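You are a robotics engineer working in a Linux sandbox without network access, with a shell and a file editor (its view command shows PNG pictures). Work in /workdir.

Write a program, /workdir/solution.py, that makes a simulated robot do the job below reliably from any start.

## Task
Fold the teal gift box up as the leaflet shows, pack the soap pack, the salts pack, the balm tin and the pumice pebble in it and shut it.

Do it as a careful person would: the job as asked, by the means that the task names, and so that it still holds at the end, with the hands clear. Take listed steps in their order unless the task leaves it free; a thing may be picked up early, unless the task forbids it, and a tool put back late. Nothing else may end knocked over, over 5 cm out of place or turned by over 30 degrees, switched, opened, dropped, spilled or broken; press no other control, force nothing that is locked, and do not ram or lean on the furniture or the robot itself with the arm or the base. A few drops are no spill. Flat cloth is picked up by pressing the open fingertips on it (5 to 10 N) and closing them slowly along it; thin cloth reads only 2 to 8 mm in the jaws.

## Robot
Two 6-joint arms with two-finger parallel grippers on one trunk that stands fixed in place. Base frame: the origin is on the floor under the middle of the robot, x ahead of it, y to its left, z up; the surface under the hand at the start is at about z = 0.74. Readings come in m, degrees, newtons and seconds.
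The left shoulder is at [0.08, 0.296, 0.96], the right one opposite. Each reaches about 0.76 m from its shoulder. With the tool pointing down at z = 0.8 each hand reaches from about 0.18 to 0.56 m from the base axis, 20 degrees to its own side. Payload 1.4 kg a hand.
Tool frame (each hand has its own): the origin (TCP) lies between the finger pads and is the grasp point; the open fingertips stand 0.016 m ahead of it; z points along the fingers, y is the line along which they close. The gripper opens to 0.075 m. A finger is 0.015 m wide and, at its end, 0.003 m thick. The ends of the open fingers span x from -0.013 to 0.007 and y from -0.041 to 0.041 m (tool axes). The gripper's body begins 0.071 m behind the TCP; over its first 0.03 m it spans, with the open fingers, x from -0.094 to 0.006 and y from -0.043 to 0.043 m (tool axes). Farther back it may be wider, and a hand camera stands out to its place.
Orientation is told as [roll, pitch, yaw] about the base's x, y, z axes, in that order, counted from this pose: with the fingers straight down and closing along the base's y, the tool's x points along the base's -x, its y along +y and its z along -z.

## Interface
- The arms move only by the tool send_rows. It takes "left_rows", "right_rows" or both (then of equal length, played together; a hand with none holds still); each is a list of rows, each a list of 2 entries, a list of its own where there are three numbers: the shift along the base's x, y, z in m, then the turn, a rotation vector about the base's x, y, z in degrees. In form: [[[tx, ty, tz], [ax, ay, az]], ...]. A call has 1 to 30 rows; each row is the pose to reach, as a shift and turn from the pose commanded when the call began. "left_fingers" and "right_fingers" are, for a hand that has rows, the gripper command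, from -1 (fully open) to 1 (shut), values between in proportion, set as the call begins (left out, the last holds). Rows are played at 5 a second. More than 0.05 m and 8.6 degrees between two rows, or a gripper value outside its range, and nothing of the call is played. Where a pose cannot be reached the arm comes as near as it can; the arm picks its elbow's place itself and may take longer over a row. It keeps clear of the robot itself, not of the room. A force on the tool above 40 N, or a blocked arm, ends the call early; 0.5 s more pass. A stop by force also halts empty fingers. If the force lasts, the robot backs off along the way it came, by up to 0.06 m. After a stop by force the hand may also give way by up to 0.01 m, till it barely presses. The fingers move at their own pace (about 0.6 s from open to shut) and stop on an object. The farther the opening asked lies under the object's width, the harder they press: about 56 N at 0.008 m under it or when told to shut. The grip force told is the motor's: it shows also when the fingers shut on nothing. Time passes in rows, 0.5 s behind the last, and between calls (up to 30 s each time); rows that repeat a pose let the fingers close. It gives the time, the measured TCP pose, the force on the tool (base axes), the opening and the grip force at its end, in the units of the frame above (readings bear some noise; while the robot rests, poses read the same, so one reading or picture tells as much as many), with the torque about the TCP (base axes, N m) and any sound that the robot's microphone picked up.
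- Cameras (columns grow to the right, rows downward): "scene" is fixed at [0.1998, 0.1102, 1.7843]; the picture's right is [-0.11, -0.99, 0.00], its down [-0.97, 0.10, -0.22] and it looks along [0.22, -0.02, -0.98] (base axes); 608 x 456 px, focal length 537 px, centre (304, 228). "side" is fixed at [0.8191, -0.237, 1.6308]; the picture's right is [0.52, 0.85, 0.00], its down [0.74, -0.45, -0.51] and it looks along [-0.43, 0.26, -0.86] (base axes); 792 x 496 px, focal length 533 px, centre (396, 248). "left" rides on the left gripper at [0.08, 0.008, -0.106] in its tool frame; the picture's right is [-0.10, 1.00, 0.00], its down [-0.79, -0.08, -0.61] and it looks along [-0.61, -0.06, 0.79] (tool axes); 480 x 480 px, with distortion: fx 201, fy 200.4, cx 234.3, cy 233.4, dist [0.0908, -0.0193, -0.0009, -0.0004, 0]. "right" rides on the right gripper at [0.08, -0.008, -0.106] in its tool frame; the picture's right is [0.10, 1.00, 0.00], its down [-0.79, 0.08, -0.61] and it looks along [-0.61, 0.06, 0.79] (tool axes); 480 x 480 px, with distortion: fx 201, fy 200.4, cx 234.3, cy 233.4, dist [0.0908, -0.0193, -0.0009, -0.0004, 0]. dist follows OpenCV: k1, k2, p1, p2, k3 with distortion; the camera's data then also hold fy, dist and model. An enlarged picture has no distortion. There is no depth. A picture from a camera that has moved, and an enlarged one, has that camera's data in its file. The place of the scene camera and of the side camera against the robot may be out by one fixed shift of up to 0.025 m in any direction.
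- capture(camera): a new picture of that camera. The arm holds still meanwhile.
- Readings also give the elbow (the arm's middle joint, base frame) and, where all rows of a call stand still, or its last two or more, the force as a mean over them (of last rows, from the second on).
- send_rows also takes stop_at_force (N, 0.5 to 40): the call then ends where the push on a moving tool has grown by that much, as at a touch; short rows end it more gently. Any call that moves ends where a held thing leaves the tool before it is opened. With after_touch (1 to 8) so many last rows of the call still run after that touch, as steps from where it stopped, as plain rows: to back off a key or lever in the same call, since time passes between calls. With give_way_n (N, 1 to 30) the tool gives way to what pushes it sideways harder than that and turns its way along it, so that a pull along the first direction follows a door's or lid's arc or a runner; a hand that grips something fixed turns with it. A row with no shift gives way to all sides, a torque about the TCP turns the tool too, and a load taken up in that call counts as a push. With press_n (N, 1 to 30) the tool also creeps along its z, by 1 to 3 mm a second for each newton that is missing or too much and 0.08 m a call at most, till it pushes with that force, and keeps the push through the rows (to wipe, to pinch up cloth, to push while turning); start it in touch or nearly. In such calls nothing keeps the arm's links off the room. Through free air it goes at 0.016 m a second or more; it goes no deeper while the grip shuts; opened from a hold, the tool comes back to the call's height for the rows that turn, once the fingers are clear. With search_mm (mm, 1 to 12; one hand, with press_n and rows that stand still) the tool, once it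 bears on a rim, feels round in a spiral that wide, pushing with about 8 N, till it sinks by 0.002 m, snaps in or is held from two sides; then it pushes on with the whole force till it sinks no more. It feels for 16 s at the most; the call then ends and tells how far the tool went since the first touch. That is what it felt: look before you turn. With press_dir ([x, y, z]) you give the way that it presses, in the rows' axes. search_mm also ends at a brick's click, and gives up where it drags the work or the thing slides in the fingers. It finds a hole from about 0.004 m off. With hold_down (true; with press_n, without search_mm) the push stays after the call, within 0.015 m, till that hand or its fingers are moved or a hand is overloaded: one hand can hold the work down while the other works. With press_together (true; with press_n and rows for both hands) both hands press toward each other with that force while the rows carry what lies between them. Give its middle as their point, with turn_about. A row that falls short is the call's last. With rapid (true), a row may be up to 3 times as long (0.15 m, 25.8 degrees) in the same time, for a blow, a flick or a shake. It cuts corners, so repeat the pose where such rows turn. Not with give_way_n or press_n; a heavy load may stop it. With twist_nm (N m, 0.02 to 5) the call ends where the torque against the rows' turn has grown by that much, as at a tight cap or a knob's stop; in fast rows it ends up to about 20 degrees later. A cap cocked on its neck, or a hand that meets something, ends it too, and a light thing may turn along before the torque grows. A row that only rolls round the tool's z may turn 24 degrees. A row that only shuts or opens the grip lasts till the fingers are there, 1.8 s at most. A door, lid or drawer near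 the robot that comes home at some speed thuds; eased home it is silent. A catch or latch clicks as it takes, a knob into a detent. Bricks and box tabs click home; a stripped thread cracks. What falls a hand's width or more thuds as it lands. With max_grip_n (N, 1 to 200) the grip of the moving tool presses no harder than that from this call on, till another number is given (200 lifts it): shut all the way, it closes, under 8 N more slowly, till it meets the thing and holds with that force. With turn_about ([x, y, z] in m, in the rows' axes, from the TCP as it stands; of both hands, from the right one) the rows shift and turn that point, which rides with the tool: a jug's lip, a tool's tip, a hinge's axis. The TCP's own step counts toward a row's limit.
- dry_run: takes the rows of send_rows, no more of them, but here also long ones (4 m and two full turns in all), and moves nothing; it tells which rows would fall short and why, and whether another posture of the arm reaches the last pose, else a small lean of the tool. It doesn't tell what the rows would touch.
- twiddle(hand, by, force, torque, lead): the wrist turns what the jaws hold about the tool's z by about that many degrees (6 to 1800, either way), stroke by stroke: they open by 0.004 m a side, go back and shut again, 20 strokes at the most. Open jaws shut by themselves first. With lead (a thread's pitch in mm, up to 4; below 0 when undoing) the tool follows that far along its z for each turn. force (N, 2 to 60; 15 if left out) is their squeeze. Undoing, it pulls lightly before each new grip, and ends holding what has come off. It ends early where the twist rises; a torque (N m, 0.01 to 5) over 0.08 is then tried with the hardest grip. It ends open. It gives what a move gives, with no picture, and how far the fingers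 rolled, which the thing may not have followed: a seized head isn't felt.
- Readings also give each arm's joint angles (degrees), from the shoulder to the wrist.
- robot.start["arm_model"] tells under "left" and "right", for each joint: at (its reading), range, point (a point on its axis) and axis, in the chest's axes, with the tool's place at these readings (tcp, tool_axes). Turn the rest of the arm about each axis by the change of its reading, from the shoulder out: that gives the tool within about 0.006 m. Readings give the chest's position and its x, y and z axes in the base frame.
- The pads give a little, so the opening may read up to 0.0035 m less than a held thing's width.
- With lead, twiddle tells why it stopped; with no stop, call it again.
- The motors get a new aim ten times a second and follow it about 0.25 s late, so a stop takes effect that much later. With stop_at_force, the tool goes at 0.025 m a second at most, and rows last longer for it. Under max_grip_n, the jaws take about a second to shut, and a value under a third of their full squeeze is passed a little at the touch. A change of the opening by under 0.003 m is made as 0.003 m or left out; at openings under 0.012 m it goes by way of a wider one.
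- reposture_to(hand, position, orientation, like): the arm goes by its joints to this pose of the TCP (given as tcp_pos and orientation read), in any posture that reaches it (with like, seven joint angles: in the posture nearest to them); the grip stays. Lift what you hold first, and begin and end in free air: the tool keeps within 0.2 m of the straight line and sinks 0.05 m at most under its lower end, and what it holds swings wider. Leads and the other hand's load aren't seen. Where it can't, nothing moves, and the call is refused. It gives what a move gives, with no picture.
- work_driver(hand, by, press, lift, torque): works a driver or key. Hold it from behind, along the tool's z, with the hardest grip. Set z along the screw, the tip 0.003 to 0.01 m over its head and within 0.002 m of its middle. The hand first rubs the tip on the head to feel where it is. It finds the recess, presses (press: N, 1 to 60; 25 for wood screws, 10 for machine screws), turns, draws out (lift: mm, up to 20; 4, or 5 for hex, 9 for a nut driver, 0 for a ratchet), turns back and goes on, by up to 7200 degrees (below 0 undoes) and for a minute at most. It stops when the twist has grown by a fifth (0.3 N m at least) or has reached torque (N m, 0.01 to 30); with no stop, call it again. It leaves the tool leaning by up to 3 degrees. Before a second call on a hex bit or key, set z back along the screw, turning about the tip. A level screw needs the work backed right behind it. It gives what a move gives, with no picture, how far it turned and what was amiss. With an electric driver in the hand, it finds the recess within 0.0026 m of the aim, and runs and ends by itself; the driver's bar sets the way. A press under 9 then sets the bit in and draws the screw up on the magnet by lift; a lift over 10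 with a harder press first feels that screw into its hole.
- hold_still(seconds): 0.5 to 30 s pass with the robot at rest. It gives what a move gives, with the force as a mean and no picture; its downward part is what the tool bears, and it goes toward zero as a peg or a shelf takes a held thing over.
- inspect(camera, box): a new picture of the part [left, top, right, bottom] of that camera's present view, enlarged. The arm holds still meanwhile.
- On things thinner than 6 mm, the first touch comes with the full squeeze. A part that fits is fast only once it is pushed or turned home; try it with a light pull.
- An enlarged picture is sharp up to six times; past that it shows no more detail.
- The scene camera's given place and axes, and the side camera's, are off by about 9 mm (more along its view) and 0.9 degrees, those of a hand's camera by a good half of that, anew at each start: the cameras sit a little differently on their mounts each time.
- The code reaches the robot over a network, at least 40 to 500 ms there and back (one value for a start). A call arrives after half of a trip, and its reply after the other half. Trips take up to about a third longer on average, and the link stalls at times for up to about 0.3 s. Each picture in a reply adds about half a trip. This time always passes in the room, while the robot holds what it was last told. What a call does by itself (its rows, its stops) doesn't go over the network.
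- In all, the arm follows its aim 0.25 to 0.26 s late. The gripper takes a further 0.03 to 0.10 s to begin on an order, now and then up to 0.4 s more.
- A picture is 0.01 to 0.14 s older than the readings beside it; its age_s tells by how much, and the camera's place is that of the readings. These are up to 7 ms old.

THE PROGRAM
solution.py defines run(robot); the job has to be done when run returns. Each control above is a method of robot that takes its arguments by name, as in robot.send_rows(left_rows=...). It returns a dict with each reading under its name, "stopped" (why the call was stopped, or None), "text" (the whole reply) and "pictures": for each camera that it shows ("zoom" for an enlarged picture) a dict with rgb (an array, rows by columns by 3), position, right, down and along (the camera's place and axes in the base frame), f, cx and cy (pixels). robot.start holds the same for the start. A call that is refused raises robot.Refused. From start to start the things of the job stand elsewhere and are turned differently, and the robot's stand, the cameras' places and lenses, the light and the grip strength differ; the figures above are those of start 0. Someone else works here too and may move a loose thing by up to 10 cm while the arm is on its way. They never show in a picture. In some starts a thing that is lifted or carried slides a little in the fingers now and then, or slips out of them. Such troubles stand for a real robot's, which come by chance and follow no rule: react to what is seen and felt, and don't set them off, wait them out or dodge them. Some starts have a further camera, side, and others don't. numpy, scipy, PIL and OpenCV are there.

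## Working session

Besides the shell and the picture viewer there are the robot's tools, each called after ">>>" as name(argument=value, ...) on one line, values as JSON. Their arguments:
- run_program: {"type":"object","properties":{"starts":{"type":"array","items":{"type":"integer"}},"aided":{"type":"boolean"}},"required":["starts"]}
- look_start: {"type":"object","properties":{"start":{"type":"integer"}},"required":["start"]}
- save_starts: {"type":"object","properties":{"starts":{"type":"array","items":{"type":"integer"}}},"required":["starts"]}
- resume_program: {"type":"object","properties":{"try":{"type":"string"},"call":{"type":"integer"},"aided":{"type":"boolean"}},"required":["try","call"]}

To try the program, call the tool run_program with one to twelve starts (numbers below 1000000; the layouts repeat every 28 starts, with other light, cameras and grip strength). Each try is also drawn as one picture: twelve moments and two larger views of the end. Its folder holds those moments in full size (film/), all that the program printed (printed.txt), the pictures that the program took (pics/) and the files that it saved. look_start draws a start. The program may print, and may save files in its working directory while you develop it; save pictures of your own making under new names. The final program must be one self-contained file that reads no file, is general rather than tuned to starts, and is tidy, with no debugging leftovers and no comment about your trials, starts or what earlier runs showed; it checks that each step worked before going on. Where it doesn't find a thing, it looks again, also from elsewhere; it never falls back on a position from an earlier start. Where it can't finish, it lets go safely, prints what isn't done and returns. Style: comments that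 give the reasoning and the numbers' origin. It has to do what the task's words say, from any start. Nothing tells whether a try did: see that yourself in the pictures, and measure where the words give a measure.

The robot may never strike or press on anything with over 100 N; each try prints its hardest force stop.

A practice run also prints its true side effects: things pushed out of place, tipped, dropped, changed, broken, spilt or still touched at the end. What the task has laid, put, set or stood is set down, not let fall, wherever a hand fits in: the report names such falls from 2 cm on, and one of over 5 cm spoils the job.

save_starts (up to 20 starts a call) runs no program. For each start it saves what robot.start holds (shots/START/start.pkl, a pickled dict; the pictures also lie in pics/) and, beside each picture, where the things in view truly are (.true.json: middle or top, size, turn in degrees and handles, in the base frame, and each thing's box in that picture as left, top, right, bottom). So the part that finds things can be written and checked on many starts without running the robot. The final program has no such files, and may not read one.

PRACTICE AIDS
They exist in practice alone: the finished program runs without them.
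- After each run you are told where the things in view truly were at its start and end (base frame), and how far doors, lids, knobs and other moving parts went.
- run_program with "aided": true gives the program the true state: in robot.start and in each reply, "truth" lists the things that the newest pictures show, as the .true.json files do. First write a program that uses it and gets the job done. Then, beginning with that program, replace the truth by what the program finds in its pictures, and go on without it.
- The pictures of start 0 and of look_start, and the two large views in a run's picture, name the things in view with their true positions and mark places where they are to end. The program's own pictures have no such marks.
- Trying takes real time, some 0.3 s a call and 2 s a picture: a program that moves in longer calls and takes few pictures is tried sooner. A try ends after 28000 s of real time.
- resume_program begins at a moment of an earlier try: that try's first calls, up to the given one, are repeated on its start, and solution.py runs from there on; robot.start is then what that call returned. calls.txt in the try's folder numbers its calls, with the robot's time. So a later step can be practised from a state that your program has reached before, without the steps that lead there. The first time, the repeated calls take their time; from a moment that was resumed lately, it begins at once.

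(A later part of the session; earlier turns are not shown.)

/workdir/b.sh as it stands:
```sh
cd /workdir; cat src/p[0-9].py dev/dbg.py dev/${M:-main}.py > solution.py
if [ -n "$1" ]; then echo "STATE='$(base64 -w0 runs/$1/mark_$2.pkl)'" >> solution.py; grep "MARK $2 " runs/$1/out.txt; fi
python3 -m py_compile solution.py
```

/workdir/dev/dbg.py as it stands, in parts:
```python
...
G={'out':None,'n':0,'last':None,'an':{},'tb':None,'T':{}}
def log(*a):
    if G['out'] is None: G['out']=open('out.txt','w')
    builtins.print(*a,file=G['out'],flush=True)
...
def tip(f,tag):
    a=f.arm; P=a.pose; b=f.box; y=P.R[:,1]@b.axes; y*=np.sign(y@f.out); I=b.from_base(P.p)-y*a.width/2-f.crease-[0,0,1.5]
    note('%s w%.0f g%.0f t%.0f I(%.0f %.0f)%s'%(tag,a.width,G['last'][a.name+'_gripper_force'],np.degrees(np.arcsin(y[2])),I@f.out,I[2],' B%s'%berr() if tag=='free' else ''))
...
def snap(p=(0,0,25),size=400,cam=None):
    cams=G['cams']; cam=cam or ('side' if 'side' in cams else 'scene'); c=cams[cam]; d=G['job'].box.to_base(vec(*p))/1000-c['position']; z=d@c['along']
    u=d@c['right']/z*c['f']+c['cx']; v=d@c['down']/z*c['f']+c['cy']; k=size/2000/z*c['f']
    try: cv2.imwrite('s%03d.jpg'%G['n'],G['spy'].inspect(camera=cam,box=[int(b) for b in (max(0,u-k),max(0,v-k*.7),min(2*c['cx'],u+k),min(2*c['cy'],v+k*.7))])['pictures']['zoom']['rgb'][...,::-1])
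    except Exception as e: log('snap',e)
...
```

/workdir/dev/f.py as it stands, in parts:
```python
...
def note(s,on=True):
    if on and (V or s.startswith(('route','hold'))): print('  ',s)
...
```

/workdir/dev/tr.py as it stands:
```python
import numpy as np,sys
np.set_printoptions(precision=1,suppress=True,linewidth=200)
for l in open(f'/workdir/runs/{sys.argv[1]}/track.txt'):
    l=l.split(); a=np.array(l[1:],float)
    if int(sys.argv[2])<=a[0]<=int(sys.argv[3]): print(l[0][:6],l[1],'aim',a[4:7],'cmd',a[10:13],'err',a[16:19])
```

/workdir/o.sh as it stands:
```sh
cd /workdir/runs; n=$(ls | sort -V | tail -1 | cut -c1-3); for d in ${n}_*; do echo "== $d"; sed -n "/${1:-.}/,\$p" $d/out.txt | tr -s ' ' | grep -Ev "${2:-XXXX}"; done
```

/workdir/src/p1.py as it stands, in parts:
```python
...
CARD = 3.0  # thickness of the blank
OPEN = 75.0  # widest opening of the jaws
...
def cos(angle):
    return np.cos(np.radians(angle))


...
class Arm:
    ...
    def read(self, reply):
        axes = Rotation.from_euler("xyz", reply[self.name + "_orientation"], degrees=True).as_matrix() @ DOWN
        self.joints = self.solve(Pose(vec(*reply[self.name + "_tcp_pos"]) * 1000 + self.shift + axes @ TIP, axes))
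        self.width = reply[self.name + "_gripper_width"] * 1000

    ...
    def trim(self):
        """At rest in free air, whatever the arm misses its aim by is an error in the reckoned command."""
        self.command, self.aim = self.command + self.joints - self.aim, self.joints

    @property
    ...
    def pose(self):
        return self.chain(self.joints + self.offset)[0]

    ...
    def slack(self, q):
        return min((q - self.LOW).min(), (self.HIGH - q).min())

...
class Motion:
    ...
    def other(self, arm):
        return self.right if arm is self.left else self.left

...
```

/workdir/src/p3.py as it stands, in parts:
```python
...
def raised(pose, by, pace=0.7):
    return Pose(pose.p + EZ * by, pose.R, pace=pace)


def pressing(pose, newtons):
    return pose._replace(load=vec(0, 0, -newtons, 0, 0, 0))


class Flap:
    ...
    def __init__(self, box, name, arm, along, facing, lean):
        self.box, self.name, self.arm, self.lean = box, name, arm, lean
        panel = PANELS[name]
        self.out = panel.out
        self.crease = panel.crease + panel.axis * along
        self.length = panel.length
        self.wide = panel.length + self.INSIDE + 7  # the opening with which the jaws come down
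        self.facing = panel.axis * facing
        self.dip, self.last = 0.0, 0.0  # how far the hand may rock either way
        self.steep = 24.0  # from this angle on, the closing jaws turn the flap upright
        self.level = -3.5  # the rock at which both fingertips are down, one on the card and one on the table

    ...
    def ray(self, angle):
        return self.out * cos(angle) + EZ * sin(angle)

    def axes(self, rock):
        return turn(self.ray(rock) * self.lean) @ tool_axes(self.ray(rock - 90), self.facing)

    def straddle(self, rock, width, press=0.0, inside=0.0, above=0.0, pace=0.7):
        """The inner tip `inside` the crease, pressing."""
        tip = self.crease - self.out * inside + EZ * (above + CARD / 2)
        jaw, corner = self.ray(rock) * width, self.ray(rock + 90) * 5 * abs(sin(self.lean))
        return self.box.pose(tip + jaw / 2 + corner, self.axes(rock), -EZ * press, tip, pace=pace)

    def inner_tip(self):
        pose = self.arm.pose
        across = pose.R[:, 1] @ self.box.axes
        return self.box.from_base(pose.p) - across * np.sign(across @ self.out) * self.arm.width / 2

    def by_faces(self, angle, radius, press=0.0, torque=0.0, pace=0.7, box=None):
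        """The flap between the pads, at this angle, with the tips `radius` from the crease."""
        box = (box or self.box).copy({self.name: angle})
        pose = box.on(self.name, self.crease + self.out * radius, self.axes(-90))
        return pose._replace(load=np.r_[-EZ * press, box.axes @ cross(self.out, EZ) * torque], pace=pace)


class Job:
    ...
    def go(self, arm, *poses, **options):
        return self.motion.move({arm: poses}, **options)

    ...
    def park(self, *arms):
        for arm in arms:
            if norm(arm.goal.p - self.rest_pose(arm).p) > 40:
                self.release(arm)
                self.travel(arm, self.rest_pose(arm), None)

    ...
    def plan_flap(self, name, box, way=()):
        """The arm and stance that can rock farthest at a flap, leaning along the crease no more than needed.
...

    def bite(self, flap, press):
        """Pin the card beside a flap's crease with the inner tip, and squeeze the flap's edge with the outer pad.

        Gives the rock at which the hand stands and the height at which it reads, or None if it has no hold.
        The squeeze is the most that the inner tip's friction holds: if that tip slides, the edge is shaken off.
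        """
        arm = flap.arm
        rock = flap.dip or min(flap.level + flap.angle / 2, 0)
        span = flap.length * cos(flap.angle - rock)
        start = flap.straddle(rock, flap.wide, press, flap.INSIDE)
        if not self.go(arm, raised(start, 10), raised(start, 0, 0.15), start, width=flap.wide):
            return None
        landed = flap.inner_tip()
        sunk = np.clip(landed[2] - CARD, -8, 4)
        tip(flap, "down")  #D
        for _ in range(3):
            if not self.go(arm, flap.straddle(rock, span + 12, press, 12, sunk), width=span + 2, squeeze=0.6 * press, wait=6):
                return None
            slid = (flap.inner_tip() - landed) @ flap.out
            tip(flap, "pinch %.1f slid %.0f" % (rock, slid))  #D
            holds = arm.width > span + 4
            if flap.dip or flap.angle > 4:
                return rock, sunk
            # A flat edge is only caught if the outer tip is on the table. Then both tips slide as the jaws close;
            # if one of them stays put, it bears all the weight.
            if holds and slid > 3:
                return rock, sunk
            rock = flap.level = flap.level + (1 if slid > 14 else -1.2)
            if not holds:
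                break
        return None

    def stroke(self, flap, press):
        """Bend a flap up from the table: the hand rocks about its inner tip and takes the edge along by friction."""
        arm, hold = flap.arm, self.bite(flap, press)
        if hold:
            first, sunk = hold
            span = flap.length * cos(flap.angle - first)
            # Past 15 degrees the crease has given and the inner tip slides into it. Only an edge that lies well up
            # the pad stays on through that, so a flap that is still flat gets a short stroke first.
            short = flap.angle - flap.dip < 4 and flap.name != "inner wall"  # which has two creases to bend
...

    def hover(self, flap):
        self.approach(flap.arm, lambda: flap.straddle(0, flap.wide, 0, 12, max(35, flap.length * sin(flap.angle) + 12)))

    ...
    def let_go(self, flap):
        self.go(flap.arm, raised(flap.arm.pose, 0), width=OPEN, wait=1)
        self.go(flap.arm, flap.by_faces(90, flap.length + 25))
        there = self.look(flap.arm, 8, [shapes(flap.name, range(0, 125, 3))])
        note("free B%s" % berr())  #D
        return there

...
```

>>> run_program(starts=[15,16,2], aided=true)

```text
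start 15: the program ran to its end; ended at 257 s after 137 calls; force stops 0; side effects: gift box right dust is still touched; picture: runs/050_start15/film.png
truly, at the start (base frame, m): teal gift box middle [0.51, 0.094, 0.741], turned -163.0 degrees; soap pack middle [0.426, 0.345, 0.751], turned 59.0 degrees; teal gift box inside top [0.511, 0.092, 0.743], turned -163.0 degrees; salts pack middle [0.568, -0.415, 0.751], turned 105.0 degrees; balm tin middle [0.445, -0.423, 0.75], turned -173.0 degrees; pumice pebble middle [0.581, 0.342, 0.751], turned -160.0 degrees; teal gift box inner wall middle [0.46, 0.256, 0.741], turned to 0.0 degrees (shut 90.0, open 0.0); teal gift box right front ear middle [0.356, 0.169, 0.741], turned to -0.0 degrees (shut 90.0, open 0.0); teal gift box wall top middle [0.468, 0.23, 0.741], turned to -0.0 degrees (shut 90.0, open 0.0); teal gift box front wall middle [0.476, 0.204, 0.741], turned to -0.0 degrees (shut 90.0, open 0.0); teal gift box right lid wing middle [0.468, -0.16, 0.741], turned to 0.0 degrees (shut 90.0, open 0.0)
truly, at the end (base frame, m): teal gift box middle [0.52, 0.098, 0.742], turned -163.0 degrees; soap pack middle [0.425, 0.346, 0.751], turned 59.0 degrees; teal gift box inside top [0.52, 0.097, 0.743], turned -163.0 degrees; salts pack middle [0.568, -0.415, 0.751], turned 105.0 degrees; balm tin middle [0.445, -0.423, 0.75], turned -173.0 degrees; pumice pebble middle [0.581, 0.342, 0.751], turned -160.0 degrees; teal gift box right lid wing middle [0.475, -0.155, 0.741], turned to 0.0 degrees (shut 90.0, open 0.0); teal gift box lid middle [0.585, -0.118, 0.741], turned to 0.0 degrees (shut 90.0, open 0.0); teal gift box right back ear middle [0.433, -0.048, 0.742], turned to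 0.0 degrees (shut 90.0, open 0.0); teal gift box lid flap middle [0.616, -0.22, 0.742], turned to 0.1 degrees (shut 90.0, open 0.0); teal gift box back wall middle [0.553, -0.012, 0.742], turned to -0.0 degrees (shut 90.0, open 0.0); teal gift box left lid wing middle [0.697, -0.088, 0.742], turned to 0.0 degrees (shut 90.0, open 0.0); teal gift box right side middle [0.4, 0.062, 0.742], turned to 0.0 degrees (shut 90.0, open 0.0); teal gift box left back ear middle [0.673, 0.024, 0.742], turned to 0.0 degrees (shut 90.0, open 0.0); teal gift box left side middle [0.64, 0.135, 0.742], turned to 0.0 degrees (shut 90.0, open 0.0); teal gift box inner wall middle [0.471, 0.261, 0.742], turned to 0.2 degrees (shut 90.0, open 0.0)
truly, parts that move: teal gift box inner wall turns from 90 (shut) to 0 (open) degrees: 0 at the start, 0 to 7.7 on the way, 0.2 at the end; teal gift box right front ear turns from 90 (shut) to 0 (open) degrees: -0 at the start, -0 to -0 on the way, 0 at the end; teal gift box wall top turns from 90 (shut) to 0 (open) degrees: -0 at the start, -0 to 4.9 on the way, 0 at the end; teal gift box front wall turns from 90 (shut) to 0 (open) degrees: -0 at the start, -0.1 to -0 on the way, -0.1 at the end; teal gift box right lid wing turns from 90 (shut) to 0 (open) degrees: 0 at the start, 0 to 8.8 on the way, 0 at the end; teal gift box right back ear turns from 90 (shut) to 0 (open) degrees: 0 at the start, 0 to 0 on the way, 0 at the end; teal gift box right side turns from 90 (shut) to 0 (open) degrees: 0 at the start, 0 to 0 on the way, 0 at the end; teal gift box left front ear turns from 90 (shut) to 0 (open) degrees: -0 at the start, -0 to -0 on the way, 0 at the end

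start 16: the program ran to its end; ended at 363 s after 181 calls; force stops 0; side effects: gift box right dust is still touched; picture: runs/050_start16/film.png
truly, at the start (base frame, m): teal gift box middle [0.427, 0.098, 0.741], turned 172.0 degrees; soap pack middle [0.433, 0.443, 0.751], turned -97.0 degrees; teal gift box inside top [0.427, 0.097, 0.743], turned 172.0 degrees; salts pack middle [0.536, -0.265, 0.751], turned 126.0 degrees; balm tin middle [0.386, -0.313, 0.75], turned -168.0 degrees; pumice pebble middle [0.523, 0.4, 0.751], turned -26.0 degrees; teal gift box right front ear middle [0.318, 0.231, 0.741], turned to -0.0 degrees (shut 90.0, open 0.0); teal gift box right lid wing middle [0.282, -0.114, 0.741], turned to 0.0 degrees (shut 90.0, open 0.0); teal gift box lid middle [0.398, -0.126, 0.741], turned to 0.0 degrees (shut 90.0, open 0.0); teal gift box right back ear middle [0.288, 0.0, 0.741], turned to 0.0 degrees (shut 90.0, open 0.0); teal gift box back wall middle [0.412, -0.017, 0.741], turned to -0.0 degrees (shut 90.0, open 0.0); teal gift box right side middle [0.303, 0.115, 0.741], turned to 0.0 degrees (shut 90.0, open 0.0); teal gift box front wall middle [0.442, 0.213, 0.741], turned to -0.0 degrees (shut 90.0, open 0.0); teal gift box wall top middle [0.446, 0.24, 0.741], turned to -0.0 degrees (shut 90.0, open 0.0); teal gift box inner wall middle [0.449, 0.267, 0.741], turned to 0.0 degrees (shut 90.0, open 0.0); teal gift box lid flap middle [0.384, -0.231, 0.741], turned to 0.0 degrees (shut 90.0, open 0.0)
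truly, at the end (base frame, m): teal gift box middle [0.444, 0.095, 0.742], turned 171.0 degrees; soap pack middle [0.433, 0.443, 0.751], turned -97.0 degrees; teal gift box inside top [0.443, 0.094, 0.743], turned 171.0 degrees; salts pack middle [0.536, -0.265, 0.751], turned 126.0 degrees; balm tin middle [0.386, -0.313, 0.75], turned -168.0 degrees; pumice pebble middle [0.523, 0.4, 0.751], turned -26.0 degrees; teal gift box right lid wing middle [0.295, -0.114, 0.742], turned to 2.0 degrees (shut 90.0, open 0.0); teal gift box right back ear middle [0.303, 0.0, 0.742], turned to 0.0 degrees (shut 90.0, open 0.0); teal gift box lid middle [0.41, -0.128, 0.741], turned to 0.0 degrees (shut 90.0, open 0.0); teal gift box back wall middle [0.427, -0.019, 0.742], turned to -0.0 degrees (shut 90.0, open 0.0); teal gift box lid flap middle [0.394, -0.233, 0.742], turned to 0.1 degrees (shut 90.0, open 0.0); teal gift box right side middle [0.319, 0.114, 0.742], turned to 0.0 degrees (shut 90.0, open 0.0); teal gift box left lid wing middle [0.524, -0.149, 0.742], turned to 0.0 degrees (shut 90.0, open 0.0); teal gift box left back ear middle [0.551, -0.037, 0.742], turned to 0.0 degrees (shut 90.0, open 0.0); teal gift box right front ear middle [0.337, 0.23, 0.742], turned to 0.0 degrees (shut 90.0, open 0.0); teal gift box left side middle [0.568, 0.077, 0.742], turned to 0.0 degrees (shut 90.0, open 0.0)
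truly, parts that move: teal gift box right front ear turns from 90 (shut) to 0 (open) degrees: -0 at the start, -0 to -0 on the way, 0 at the end; teal gift box right lid wing turns from 90 (shut) to 0 (open) degrees: 0 at the start, 0 to 20.9 on the way, 2 at the end; teal gift box lid turns from 90 (shut) to 0 (open) degrees: 0 at the start, 0 to 0.1 on the way, 0 at the end; teal gift box right back ear turns from 90 (shut) to 0 (open) degrees: 0 at the start, 0 to 0 on the way, 0 at the end; teal gift box back wall turns from 90 (shut) to 0 (open) degrees: -0 at the start, -0.1 to -0 on the way, -0 at the end; teal gift box right side turns from 90 (shut) to 0 (open) degrees: 0 at the start, 0 to 0 on the way, 0 at the end; teal gift box front wall turns from 90 (shut) to 0 (open) degrees: -0 at the start, -0.1 to 0.2 on the way, -0.1 at the end; teal gift box wall top turns from 90 (shut) to 0 (open) degrees: -0 at the start, -0.2 to 4.6 on the way, 0.2 at the end

start 2: the program ran to its end; ended at 220 s after 138 calls; force stops 0; side effects: none; picture: runs/050_start2/film.png
truly, at the start (base frame, m): teal gift box middle [0.38, -0.041, 0.741], turned 165.0 degrees; soap pack middle [0.302, 0.296, 0.751], turned 143.0 degrees; teal gift box inside top [0.379, -0.043, 0.743], turned 165.0 degrees; salts pack middle [0.507, -0.453, 0.751], turned -64.0 degrees; balm tin middle [0.376, -0.446, 0.75], turned -87.0 degrees; pumice pebble middle [0.489, 0.251, 0.751], turned 12.0 degrees; teal gift box lid middle [0.322, -0.26, 0.741], turned to 0.0 degrees (shut 90.0, open 0.0); teal gift box right front ear middle [0.289, 0.104, 0.741], turned to -0.0 degrees (shut 90.0, open 0.0); teal gift box back wall middle [0.35, -0.153, 0.741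], turned to -0.0 degrees (shut 90.0, open 0.0); teal gift box right side middle [0.258, -0.009, 0.741], turned to 0.0 degrees (shut 90.0, open 0.0); teal gift box right lid wing middle [0.209, -0.234, 0.741], turned to 0.0 degrees (shut 90.0, open 0.0); teal gift box left lid wing middle [0.433, -0.293, 0.741], turned to 0.0 degrees (shut 90.0, open 0.0); teal gift box front wall middle [0.41, 0.071, 0.741], turned to -0.0 degrees (shut 90.0, open 0.0); teal gift box right back ear middle [0.229, -0.121, 0.741], turned to 0.0 degrees (shut 90.0, open 0.0); teal gift box left back ear middle [0.472, -0.185, 0.741], turned to 0.0 degrees (shut 90.0, open 0.0); teal gift box wall top middle [0.417, 0.097, 0.741], turned to -0.0 degrees (shut 90.0, open 0.0)
truly, at the end (base frame, m): teal gift box middle [0.367, -0.064, 0.742], turned 161.0 degrees; soap pack middle [0.302, 0.296, 0.751], turned 143.0 degrees; teal gift box inside top [0.367, -0.066, 0.743], turned 161.0 degrees; salts pack middle [0.507, -0.453, 0.751], turned -64.0 degrees; balm tin middle [0.378, -0.449, 0.75], turned -85.0 degrees; pumice pebble middle [0.489, 0.251, 0.751], turned 12.0 degrees; teal gift box left lid wing middle [0.4, -0.319, 0.742], turned to 0.0 degrees (shut 90.0, open 0.0); teal gift box left back ear middle [0.447, -0.214, 0.742], turned to 0.0 degrees (shut 90.0, open 0.0); teal gift box lid middle [0.292, -0.277, 0.741], turned to 0.0 degrees (shut 90.0, open 0.0); teal gift box back wall middle [0.329, -0.173, 0.742], turned to -0.0 degrees (shut 90.0, open 0.0); teal gift box lid flap middle [0.257, -0.377, 0.742], turned to 0.0 degrees (shut 90.0, open 0.0); teal gift box left side middle [0.486, -0.106, 0.742], turned to 0.0 degrees (shut 90.0, open 0.0); teal gift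 box right lid wing middle [0.182, -0.242, 0.742], turned to 0.0 degrees (shut 90.0, open 0.0); teal gift box right back ear middle [0.211, -0.131, 0.742], turned to 0.0 degrees (shut 90.0, open 0.0); teal gift box right side middle [0.249, -0.022, 0.742], turned to 0.0 degrees (shut 90.0, open 0.0); teal gift box left front ear middle [0.525, 0.005, 0.742], turned to 0.0 degrees (shut 90.0, open 0.0)
truly, parts that move: teal gift box lid turns from 90 (shut) to 0 (open) degrees: 0 at the start, 0 to 0.1 on the way, 0 at the end; teal gift box right front ear turns from 90 (shut) to 0 (open) degrees: -0 at the start, -0 to -0 on the way, 0 at the end; teal gift box back wall turns from 90 (shut) to 0 (open) degrees: -0 at the start, -0.1 to -0 on the way, -0 at the end; teal gift box right side turns from 90 (shut) to 0 (open) degrees: 0 at the start, 0 to 0 on the way, 0 at the end; teal gift box right lid wing turns from 90 (shut) to 0 (open) degrees: 0 at the start, 0 to 0 on the way, 0 at the end; teal gift box left lid wing turns from 90 (shut) to 0 (open) degrees: 0 at the start, 0 to 9.8 on the way, 0 at the end; teal gift box front wall turns from 90 (shut) to 0 (open) degrees: -0 at the start, -0.1 to -0 on the way, -0 at the end; teal gift box right back ear turns from 90 (shut) to 0 (open) degrees: 0 at the start, 0 to 0 on the way, 0 at the end
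```

```bash
cd /workdir && ./o.sh . 'lost|things|edge' | cut -c1-200; cat > dev/m6.py <<'E'
def main(j):
    for name in('far side','near side'):
        f=j.plan_flap(name,j.box)[1]; a=f.arm; j.park(j.motion.other(a)); j.hover(f); I=36; P=14
        s=f.straddle(5,OPEN,P,I); j.go(a,raised(s,50),raised(s,10),raised(s,0,.15),s,f.straddle(12,OPEN,P,I),width=OPEN)
        for w,r in((56,22),(42,32),(26,35),(19,35)):
            j.go(a,f.straddle(r,w,P,I),width=w,squeeze=20,wait=3); tip(f,'w%d'%w)
        for r,p in((30,14),(22,14),(15,14),(15,22)):
            j.go(a,pressing(f.straddle(r,19,0,I+6),p),wait=3); tip(f,'r%d p%d %.1f'%(r,p,G['an'][name]))
        snap(f.crease,260)
        for t in(3,6,12,24):
            j.motion.robot.hold_still(seconds=t if 'far' in name else .5); log('  %.1f'%G['an'][name])
        j.go(a,pressing(a.goal,3)); j.go(a,raised(a.goal,0),raised(a.goal,70,.4),wait=5); j.park(a); note('rest %.1f'%G['an'][name])
    j.motion.robot.hold_still(seconds=20); log(G['an']['far side'],G['an']['near side'])
E
M=m6 ./b.sh 049_start0 c
```

```text
== 050_start15
lid flap r 12 | -3.0 s2 w+2 g0 a1 > w-12 a1 | -4.5 s-2 w+24 g3 a5 > w+24 a8 | -6.0 s8 w+12 g9 a5 > w+10 a10 | -7.5 s7 w+12 g6 a3 > w+11 a9 | -9.0 s9 w+7 g6 a2 > w+6 a10
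inner wall l -12 | -3.0 s-1 w+13 g6 a2 > w+13 a3 | -4.5 s-1 w+14 g5 a3 > w+13 a4 | -6.0 s2 w+13 g6 a2 > w+13 a4 | -7.5 s8 w+4 g8 a3 > w+4 a7 | -9.0 s7 w+3 g4 a1 > w+2 a8
near wing r 0 | -3.0 s-2 w+17 g6 a7 > w+17 a8 | -4.5 s2 w+10 g6 a6 > w+10 a8 | -6.0 s4 w+5 g4 a4 > w+5 a8 | -7.5 s10 w+2 g0 a0 > w-12 a0 | -9.0 s4 w+1 g0 a0 > w-11 a0
== 050_start16
lid flap r 0 | -3.0 s-1 w+15 g4 a6 > w+13 a7 | -4.5 s7 w+8 g14 a7 > w+7 a10 | -6.0 s10 w+5 g15 a5 > w+3 a10 | -7.5 s11 w+3 g15 a4 > w+3 a9 | -9.0 s9 w+2 g10 a2 > w+2 a9
inner wall l -12 | -3.0 s6 w+9 g10 a2 > w+7 a3 | -4.5 s7 w+9 g11 a3 > w+7 a4 | -6.0 s14 w+5 g12 a3 > w+4 a6 | -7.5 s13 w+4 g9 a3 > w+4 a7 | -9.0 s12 w+2 g0 a0 > w-0 a7
far wing r 0 | -3.0 s1 w+16 g4 a7 > w+14 a8 | -4.5 s6 w+12 g6 a7 > w+11 a9 | -6.0 s9 w+9 g4 a6 > w+6 a10 | -7.5 s13 w+2 g5 a3 > w+0 a9 | -9.0 s15 w+3 g0 a0 > w-13 a0
near wing r 0 | -3.0 s5 w+13 g14 a9 > w+11 a10 | -4.5 s-0 w+19 g6 a6 > w+17 a9 | -6.0 s4 w+13 g14 a7 > w+11 a10 | -7.5 s-2 w+18 g7 a8 > w+17 a15 | -9.0 s1 w+16 g15 a11 > w+14 a21
== 050_start2
lid flap r 0 | -3.0 s-0 w+18 g7 a6 > w+3 a1 | -4.5 s6 w+12 g7 a6 > w+11 a10 | -6.0 s9 w+11 g3 a5 > w+10 a10 | -7.5 s14 w+2 g9 a4 > w+1 a10 | -9.0 s16 w+2 g0 a0 > w-12 a0
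inner wall l -12 | -3.0 s4 w+4 g11 a3 > w+4 a4 | -4.5 s5 w+13 g12 a2 > w+11 a4 | -6.0 s5 w+11 g8 a2 > w+11 a4 | -7.5 s7 w+7 g6 a2 > w+7 a5 | -9.0 s10 w+4 g7 a1 > w+4 a7
far wing r 0 | -3.0 s3 w+19 g6 a8 > w+18 a9 | -4.5 s10 w+14 g7 a7 > w+13 a10 | -6.0 s18 w+3 g14 a6 > w+3 a10 | -7.5 s16 w+3 g0 a0 > w-11 a0 | -9.0 s18 w+2 g0 a0 > w-11 a0
MARK c 86 T183
```

>>> resume_program(try="049_start0", call=86, aided=true)

```text
start 0: the program ran to its end; ended at 267 s after 20 calls; force stops 0; side effects: none; picture: runs/051_start0/film.png
truly, at the start (base frame, m): teal gift box middle [0.386, 0.062, 0.741], turned -159.0 degrees; soap pack middle [0.326, 0.433, 0.751], turned -120.0 degrees; teal gift box inside top [0.387, 0.061, 0.743], turned -159.0 degrees; salts pack middle [0.531, -0.302, 0.751], turned -141.0 degrees; balm tin middle [0.316, -0.292, 0.75], turned 1.0 degrees; pumice pebble middle [0.446, 0.416, 0.751], turned 67.0 degrees; teal gift box inner wall middle [0.325, 0.221, 0.741], turned to 0.0 degrees (shut 90.0, open 0.0); teal gift box right back ear middle [0.311, -0.091, 0.741], turned to 0.0 degrees (shut 90.0, open 0.0); teal gift box wall top middle [0.335, 0.196, 0.741], turned to -0.0 degrees (shut 90.0, open 0.0); teal gift box front wall middle [0.344, 0.17, 0.741], turned to -0.0 degrees (shut 90.0, open 0.0); teal gift box right lid wing middle [0.361, -0.194, 0.741], turned to 0.0 degrees (shut 90.0, open 0.0); teal gift box back wall middle [0.428, -0.046, 0.741], turned to -0.0 degrees (shut 90.0, open 0.0); teal gift box right side middle [0.269, 0.017, 0.741], turned to 0.0 degrees (shut 90.0, open 0.0); teal gift box left front ear middle [0.461, 0.217, 0.741], turned to -0.0 degrees (shut 90.0, open 0.0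); teal gift box right front ear middle [0.227, 0.126, 0.741], turned to -0.0 degrees (shut 90.0, open 0.0); teal gift box lid middle [0.468, -0.149, 0.741], turned to 0.0 degrees (shut 90.0, open 0.0)
truly, at the end (base frame, m): teal gift box middle [0.367, 0.045, 0.742], turned -157.0 degrees; soap pack middle [0.326, 0.433, 0.751], turned -120.0 degrees; teal gift box inside top [0.367, 0.043, 0.743], turned -157.0 degrees; salts pack middle [0.533, -0.308, 0.751], turned -149.0 degrees; balm tin middle [0.316, -0.292, 0.75], turned 1.0 degrees; pumice pebble middle [0.446, 0.416, 0.751], turned 67.0 degrees; teal gift box inner wall middle [0.299, 0.201, 0.742], turned to 0.0 degrees (shut 90.0, open 0.0); teal gift box right lid wing middle [0.351, -0.212, 0.742], turned to 0.2 degrees (shut 90.0, open 0.0); teal gift box left front ear middle [0.419, 0.195, 0.765], turned to -1.0 degrees (shut 90.0, open 0.0); teal gift box wall top middle [0.31, 0.176, 0.741], turned to 0.0 degrees (shut 90.0, open 0.0); teal gift box lid flap middle [0.498, -0.261, 0.742], turned to 0.0 degrees (shut 90.0, open 0.0); teal gift box front wall middle [0.321, 0.151, 0.742], turned to -0.0 degrees (shut 90.0, open 0.0); teal gift box right front ear middle [0.219, 0.109, 0.764], turned to 0.1 degrees (shut 90.0, open 0.0); teal gift box right back ear middle [0.311, -0.105, 0.764], turned to 0.1 degrees (shut 90.0, open 0.0); teal gift box lid middle [0.456, -0.163, 0.741], turned to -0.0 degrees (shut 90.0, open 0.0)
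truly, parts that move: teal gift box inner wall turns from 90 (shut) to 0 (open) degrees: 0 at the start, 0 to 0 on the way, 0 at the end; teal gift box right back ear turns from 90 (shut) to 0 (open) degrees: 0 at the start, 0 to 0.1 on the way, 0.1 at the end; teal gift box wall top turns from 90 (shut) to 0 (open) degrees: -0 at the start, -0 to 0.1 on the way, 0 at the end; teal gift box front wall turns from 90 (shut) to 0 (open) degrees: -0 at the start, -0 to 0.9 on the way, -0 at the end; teal gift box right lid wing turns from 90 (shut) to 0 (open) degrees: 0 at the start, 0 to 0.2 on the way, 0.2 at the end; teal gift box back wall turns from 90 (shut) to 0 (open) degrees: -0 at the start, -1.3 to 0.4 on the way, 0 at the end; teal gift box right side turns from 90 (shut) to 0 (open) degrees: 0 at the start, 0 to 131.5 on the way, 68.7 at the end; teal gift box left front ear turns from 90 (shut) to 0 (open) degrees: -0 at the start, -1 to -0 on the way, -1 at the end
```

```bash
cd /workdir && ./o.sh . 'things|edge' | cut -c1-200
```

```text
== 051_start0
91 w56 w57 g0 t21 I(-44 -2) fs87/69 ns69/70
92 w42 w41 g0 t30 I(-42 -1) fs110/69
93 w26 w26 g3 t34 I(-39 -1) fs128/69
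94 w19 w19 g3 t35 I(-35 0) fs135/69
95 r30 p14 129.3 w19 g3 t29 I(-43 -1) fs129/69
96 r22 p14 122.5 w19 g4 t23 I(-39 -3) fs122/69
97 r15 p14 109.3 w19 g4 t16 I(-36 -3) fs109/69
98 r15 p22 109.3 w19 g3 t16 I(-36 -5) 
 109.3
 109.2
 108.9
 108.6
Traceback (most recent call last):
 File "solution.py", line 1462, in run
 try: main(j)
 ~~~~^^^
 File "solution.py", line 1475, in main
 j.go(a,pressing(a.goal,3)); j.go(a,raised(a.goal,0),raised(a.goal,70,.4),wait=5); j.park(a); note('rest %.1f'%G['an'][name])
 ~~~~~~~^^^^^^
KeyError: 'far side'
```

```bash
cd /workdir; python3 - <<'E'
s=open('src/p3.py').read()
i=s.index("    def bite("); k=s.index("    def hover(")
s=s[:i]+'''    def bite(self, flap, press):
        """Pin the card beside a flap's crease with the inner tip, and close the outer pad on the flap's edge.

        A flat edge is only caught with the outer tip on the table. So the hand lands a little on that tip, and
        slowly rocks off it under a light squeeze, which draws it up to the edge just before it lifts.
        Gives the rock at which the hand then stands and the height at which it reads, or None if it has no hold.
        """
        arm = flap.arm
        first = flap.dip or min(flap.level + flap.angle / 2, 0)
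        span = flap.length * cos(flap.angle - first)
        start = flap.straddle(first, flap.wide, press, flap.INSIDE)
        if not self.go(arm, raised(start, 10), raised(start, 0, 0.15), start, width=flap.wide):
            return None
        landed = flap.inner_tip()
        sunk = np.clip(landed[2] - CARD, -8, 4)
        tip(flap, "down")  #D
        rocks = np.full(6, first) if flap.dip or flap.angle > 10 else np.linspace(first, first + 6, 14)
        if not self.go(arm, *[flap.straddle(rock, span + 18, press, 18) for rock in rocks], width=span + 2, squeeze=5):
            return None
        slid = (flap.inner_tip() - landed) @ flap.out
        tip(flap, "pinch %.1f slid %.0f" % (first, slid))  #D
        if not flap.dip and flap.angle < 4:  # a tip that stays put while the jaws close bears all the weight
            flap.level += np.interp(slid, (2, 5, 9, 13), (-1.2, 0, 0, 1.2))
        return (rocks[-1], sunk) if arm.width > span + 3 else None

    def stroke(self, flap, press):
        """Bend a flap up from the table: the hand rocks about its inner tip and takes the edge along by friction.

        The squeeze is the most that the inner tip's friction holds: if that tip slides, the edge is shaken off.
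        """
        arm, hold = flap.arm, self.bite(flap, press)
        if hold:
            first, sunk = hold
            span = flap.length * cos(flap.angle - first)
            # Past 15 degrees the crease has given and the inner tip slides into it. Only an edge that lies well up
            # the pad stays on through that, so a flap that is still flat gets a short stroke first.
            short = flap.angle - flap.dip < 4 and flap.name != "inner wall"  # which has two creases to bend
            swing = 22 if short else min(min(flap.last, 55) - first, 80 - flap.angle)
            self.go(arm, *[flap.straddle(first + rock, span + inside, press, inside, sunk)
                           for rock in [0, 0, *np.linspace(0, swing, 1 + int(swing / 4.5))]
                           for inside in [np.interp(rock, (15, 30), (15, 3))]], width=span - 12, squeeze=0.6 * press)
            tip(flap, "rock")  #D
        if arm.load.any():  # unload before opening, or the hand would drop onto the table
            self.go(arm, pressing(arm.goal, 3))
        self.go(arm, raised(arm.goal, 0), width=flap.wide, wait=1)
        self.go(arm, raised(arm.goal, 20))

'''+s[k:]
s=s.replace("self.level = -3.5  # the rock at which both fingertips are down, one on the card and one on the table","self.level = -5.5  # the rock at which both fingertips bear, one on the card and one on the table")
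open('src/p3.py','w').write(s)
s=open('src/p1.py').read()
s=s.replace('''        self.command, self.aim = self.command + self.joints - self.aim, self.joints
''','''        if self.slack(self.aim) > 3 and self.aim[2] > 35:  # not where the robot may have fallen short of the command
            self.command, self.aim = self.command + self.joints - self.aim, self.joints
''')
open('src/p1.py','w').write(s)
E
python3 dev/tr.py 049_start5 166 172
cat > dev/m6.py <<'E'
def main(j):
    A=lambda n:'%.1f'%G['an'].get(n,-1)
    for name in('far side','near side'):
        f=j.plan_flap(name,j.box)[1]; a=f.arm; j.park(j.motion.other(a)); j.hover(f)
        j.go(a,f.straddle(0,OPEN,inside=30,above=40),f.straddle(0,OPEN,inside=30,above=26,pace=.3),width=OPEN); j.go(a,f.by_faces(90,26),width=0,wait=3); r=a.pose.p[2]-f.by_faces(90,0).p[2]; log('r',r)
        j.go(a,*[f.by_faces(t,r,2,.15) for t in np.linspace(90,130,8)],wait=1); tip(f,'over '+A(name))
        out=j.box.axes@f.out
        if 'far' in name:
            for t,p in((140,5),(150,5),(150,10),(150,18),(155,25)):
                j.go(a,f.by_faces(t,r,p),wait=2); tip(f,'t%d p%d %s'%(t,p,A(name)))
        else:
            w=15
            for t,p in((133,5),(140,10),(148,10),(152,18),(155,25)):
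                tp=f.crease+f.ray(t)*r+f.ray(t-90)*1.5; q=j.box.pose(tp-f.ray(42)*w/2,f.axes(42),-f.ray(72)*p,tp,pace=.3)
                j.go(a,q,wait=2,width=w); tip(f,'t%d p%d %s'%(t,p,A(name)))
        snap(f.crease,260)
        for t in(3,6,12,24):
            j.motion.robot.hold_still(seconds=t if 'far' in name else .5)
        log(A(name))
        j.go(a,pressing(a.goal,1)); j.go(a,*[f.by_faces(t,r) for t in(130,110,90)]); j.let_go(f); j.park(a); snap(); note('rest '+A(name))
    j.motion.robot.hold_still(seconds=20); snap(); log(A('far side'),A('near side'))
E
M=m6 ./b.sh 049_start0 c
```

```text
hold 167 aim [ 35.  113.   30.6] cmd [ 3.8  1.9 -3.7] err [ 0.2  0.3 -0.1]
travel 168 aim [60.1 51.4 71.8] cmd [ 1.3  0.7 -1. ] err [ 4.  -7.7  4.6]
turn_e 171 aim [62.6 54.2 66.3] cmd [ 1.3  0.7 -1. ] err [ 0.9  1.2 -0.7]
turn_e 172 aim [60.  58.8 64.3] cmd [-1.7  0.7 -1. ] err [0.9 0.9 0. ]
MARK c 86 T183
```

>>> resume_program(try="049_start0", call=86, aided=true)

```text
start 0: the program ran to its end; ended at 331 s after 50 calls; force stops 0; side effects: none; picture: runs/052_start0/film.png
truly, at the start (base frame, m): teal gift box middle [0.386, 0.062, 0.741], turned -159.0 degrees; soap pack middle [0.326, 0.433, 0.751], turned -120.0 degrees; teal gift box inside top [0.387, 0.061, 0.743], turned -159.0 degrees; salts pack middle [0.531, -0.302, 0.751], turned -141.0 degrees; balm tin middle [0.316, -0.292, 0.75], turned 1.0 degrees; pumice pebble middle [0.446, 0.416, 0.751], turned 67.0 degrees; teal gift box inner wall middle [0.325, 0.221, 0.741], turned to 0.0 degrees (shut 90.0, open 0.0); teal gift box right back ear middle [0.311, -0.091, 0.741], turned to 0.0 degrees (shut 90.0, open 0.0); teal gift box wall top middle [0.335,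 0.196, 0.741], turned to -0.0 degrees (shut 90.0, open 0.0); teal gift box front wall middle [0.344, 0.17, 0.741], turned to -0.0 degrees (shut 90.0, open 0.0); teal gift box right lid wing middle [0.361, -0.194, 0.741], turned to 0.0 degrees (shut 90.0, open 0.0); teal gift box back wall middle [0.428, -0.046, 0.741], turned to -0.0 degrees (shut 90.0, open 0.0); teal gift box right side middle [0.269, 0.017, 0.741], turned to 0.0 degrees (shut 90.0, open 0.0); teal gift box left front ear middle [0.461, 0.217, 0.741], turned to -0.0 degrees (shut 90.0, open 0.0); teal gift box right front ear middle [0.227, 0.126, 0.741], turned to -0.0 degrees (shut 90.0, open 0.0); teal gift box lid middle [0.468, -0.149, 0.741], turned to 0.0 degrees (shut 90.0, open 0.0)
truly, at the end (base frame, m): teal gift box middle [0.414, 0.059, 0.742], turned -159.0 degrees; soap pack middle [0.326, 0.433, 0.751], turned -120.0 degrees; teal gift box inside top [0.415, 0.057, 0.743], turned -159.0 degrees; salts pack middle [0.534, -0.309, 0.751], turned -151.0 degrees; balm tin middle [0.316, -0.292, 0.75], turned 1.0 degrees; pumice pebble middle [0.446, 0.416, 0.751], turned 67.0 degrees; teal gift box inner wall middle [0.353, 0.217, 0.742], turned to 0.0 degrees (shut 90.0, open 0.0); teal gift box wall top middle [0.363, 0.192, 0.742], turned to 0.2 degrees (shut 90.0, open 0.0); teal gift box right lid wing middle [0.388, -0.197, 0.742], turned to 0.2 degrees (shut 90.0, open 0.0); teal gift box front wall middle [0.373, 0.167, 0.742], turned to 0.1 degrees (shut 90.0, open 0.0); teal gift box left front ear middle [0.483, 0.206, 0.765], turned to -31.7 degrees (shut 90.0, open 0.0); teal gift box right front ear middle [0.272, 0.13, 0.765], turned to -0.3 degrees (shut 90.0, open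 0.0); teal gift box lid flap middle [0.533, -0.252, 0.742], turned to 0.1 degrees (shut 90.0, open 0.0); teal gift box right back ear middle [0.355, -0.087, 0.765], turned to 0.1 degrees (shut 90.0, open 0.0); teal gift box lid middle [0.495, -0.153, 0.741], turned to 0.1 degrees (shut 90.0, open 0.0)
truly, parts that move: teal gift box inner wall turns from 90 (shut) to 0 (open) degrees: 0 at the start, 0 to 0 on the way, 0 at the end; teal gift box right back ear turns from 90 (shut) to 0 (open) degrees: 0 at the start, 0 to 0.1 on the way, 0.1 at the end; teal gift box wall top turns from 90 (shut) to 0 (open) degrees: -0 at the start, -0 to 0.2 on the way, 0.2 at the end; teal gift box front wall turns from 90 (shut) to 0 (open) degrees: -0 at the start, -0 to 1.5 on the way, 0.1 at the end; teal gift box right lid wing turns from 90 (shut) to 0 (open) degrees: 0 at the start, 0 to 0.2 on the way, 0.2 at the end; teal gift box back wall turns from 90 (shut) to 0 (open) degrees: -0 at the start, -1.9 to -0 on the way, -0.1 at the end; teal gift box right side turns from 90 (shut) to 0 (open) degrees: 0 at the start, 0 to 132.4 on the way, 76.1 at the end; teal gift box left front ear turns from 90 (shut) to 0 (open) degrees: -0 at the start, -57.8 to -0 on the way, -31.7 at the end
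```

```bash
cd /workdir && ./o.sh . 'things|edge' | cut -c1-200
```

```text
== 052_start0
r 23.284211624605746
92 over 127.5 w2 g56 t38 I(-21 12) fs128/69 ns69/69
93 t140 p5 138.0 w2 g55 t48 I(-23 7) fs138/69 ffe-3/-0 fbe-3/0
94 t150 p5 144.9 w3 g56 t58 I(-24 5) fs145/69 ffe-15/-0 fbe-15/0
95 t150 p10 147.7 w2 g56 t59 I(-25 2) fs148/69 ffe-25/-0 fbe-25/0
96 t150 p18 148.8 w2 g56 t58 I(-26 -1) fs149/69 ffe-29/-0 fbe-30/0
97 t155 p25 152.2 w2 g56 t62 I(-28 -6) fs152/69 ffe-39/-0 fbe-39/0
155.8
108 free B[ 6 -3 0] fs89/84 ffe-32/-0 fbe-32/0
110 rest -1.0 fs?/84 ns?/69
r 27.39887055021427
116 over 127.6 w2 g56 t38 I(-26 20) fs89/89 ns128/69
117 t133 p5 124.0 w15 g2 t40 I(-35 5) ns124/69
118 t140 p10 129.8 w15 g1 t40 I(-40 -0) ns130/69
119 t148 p10 130.1 w15 g0 t40 I(-40 -1) 
120 t152 p18 131.1 w15 g0 t40 I(-41 -2) ns131/69
121 t155 p25 132.2 w14 g0 t40 I(-43 -4) 
132.4
132 free B[ 6 -2 0] ns76/76
134 rest -1.0 fs?/89 ns?/76
-1.0 -1.0
```

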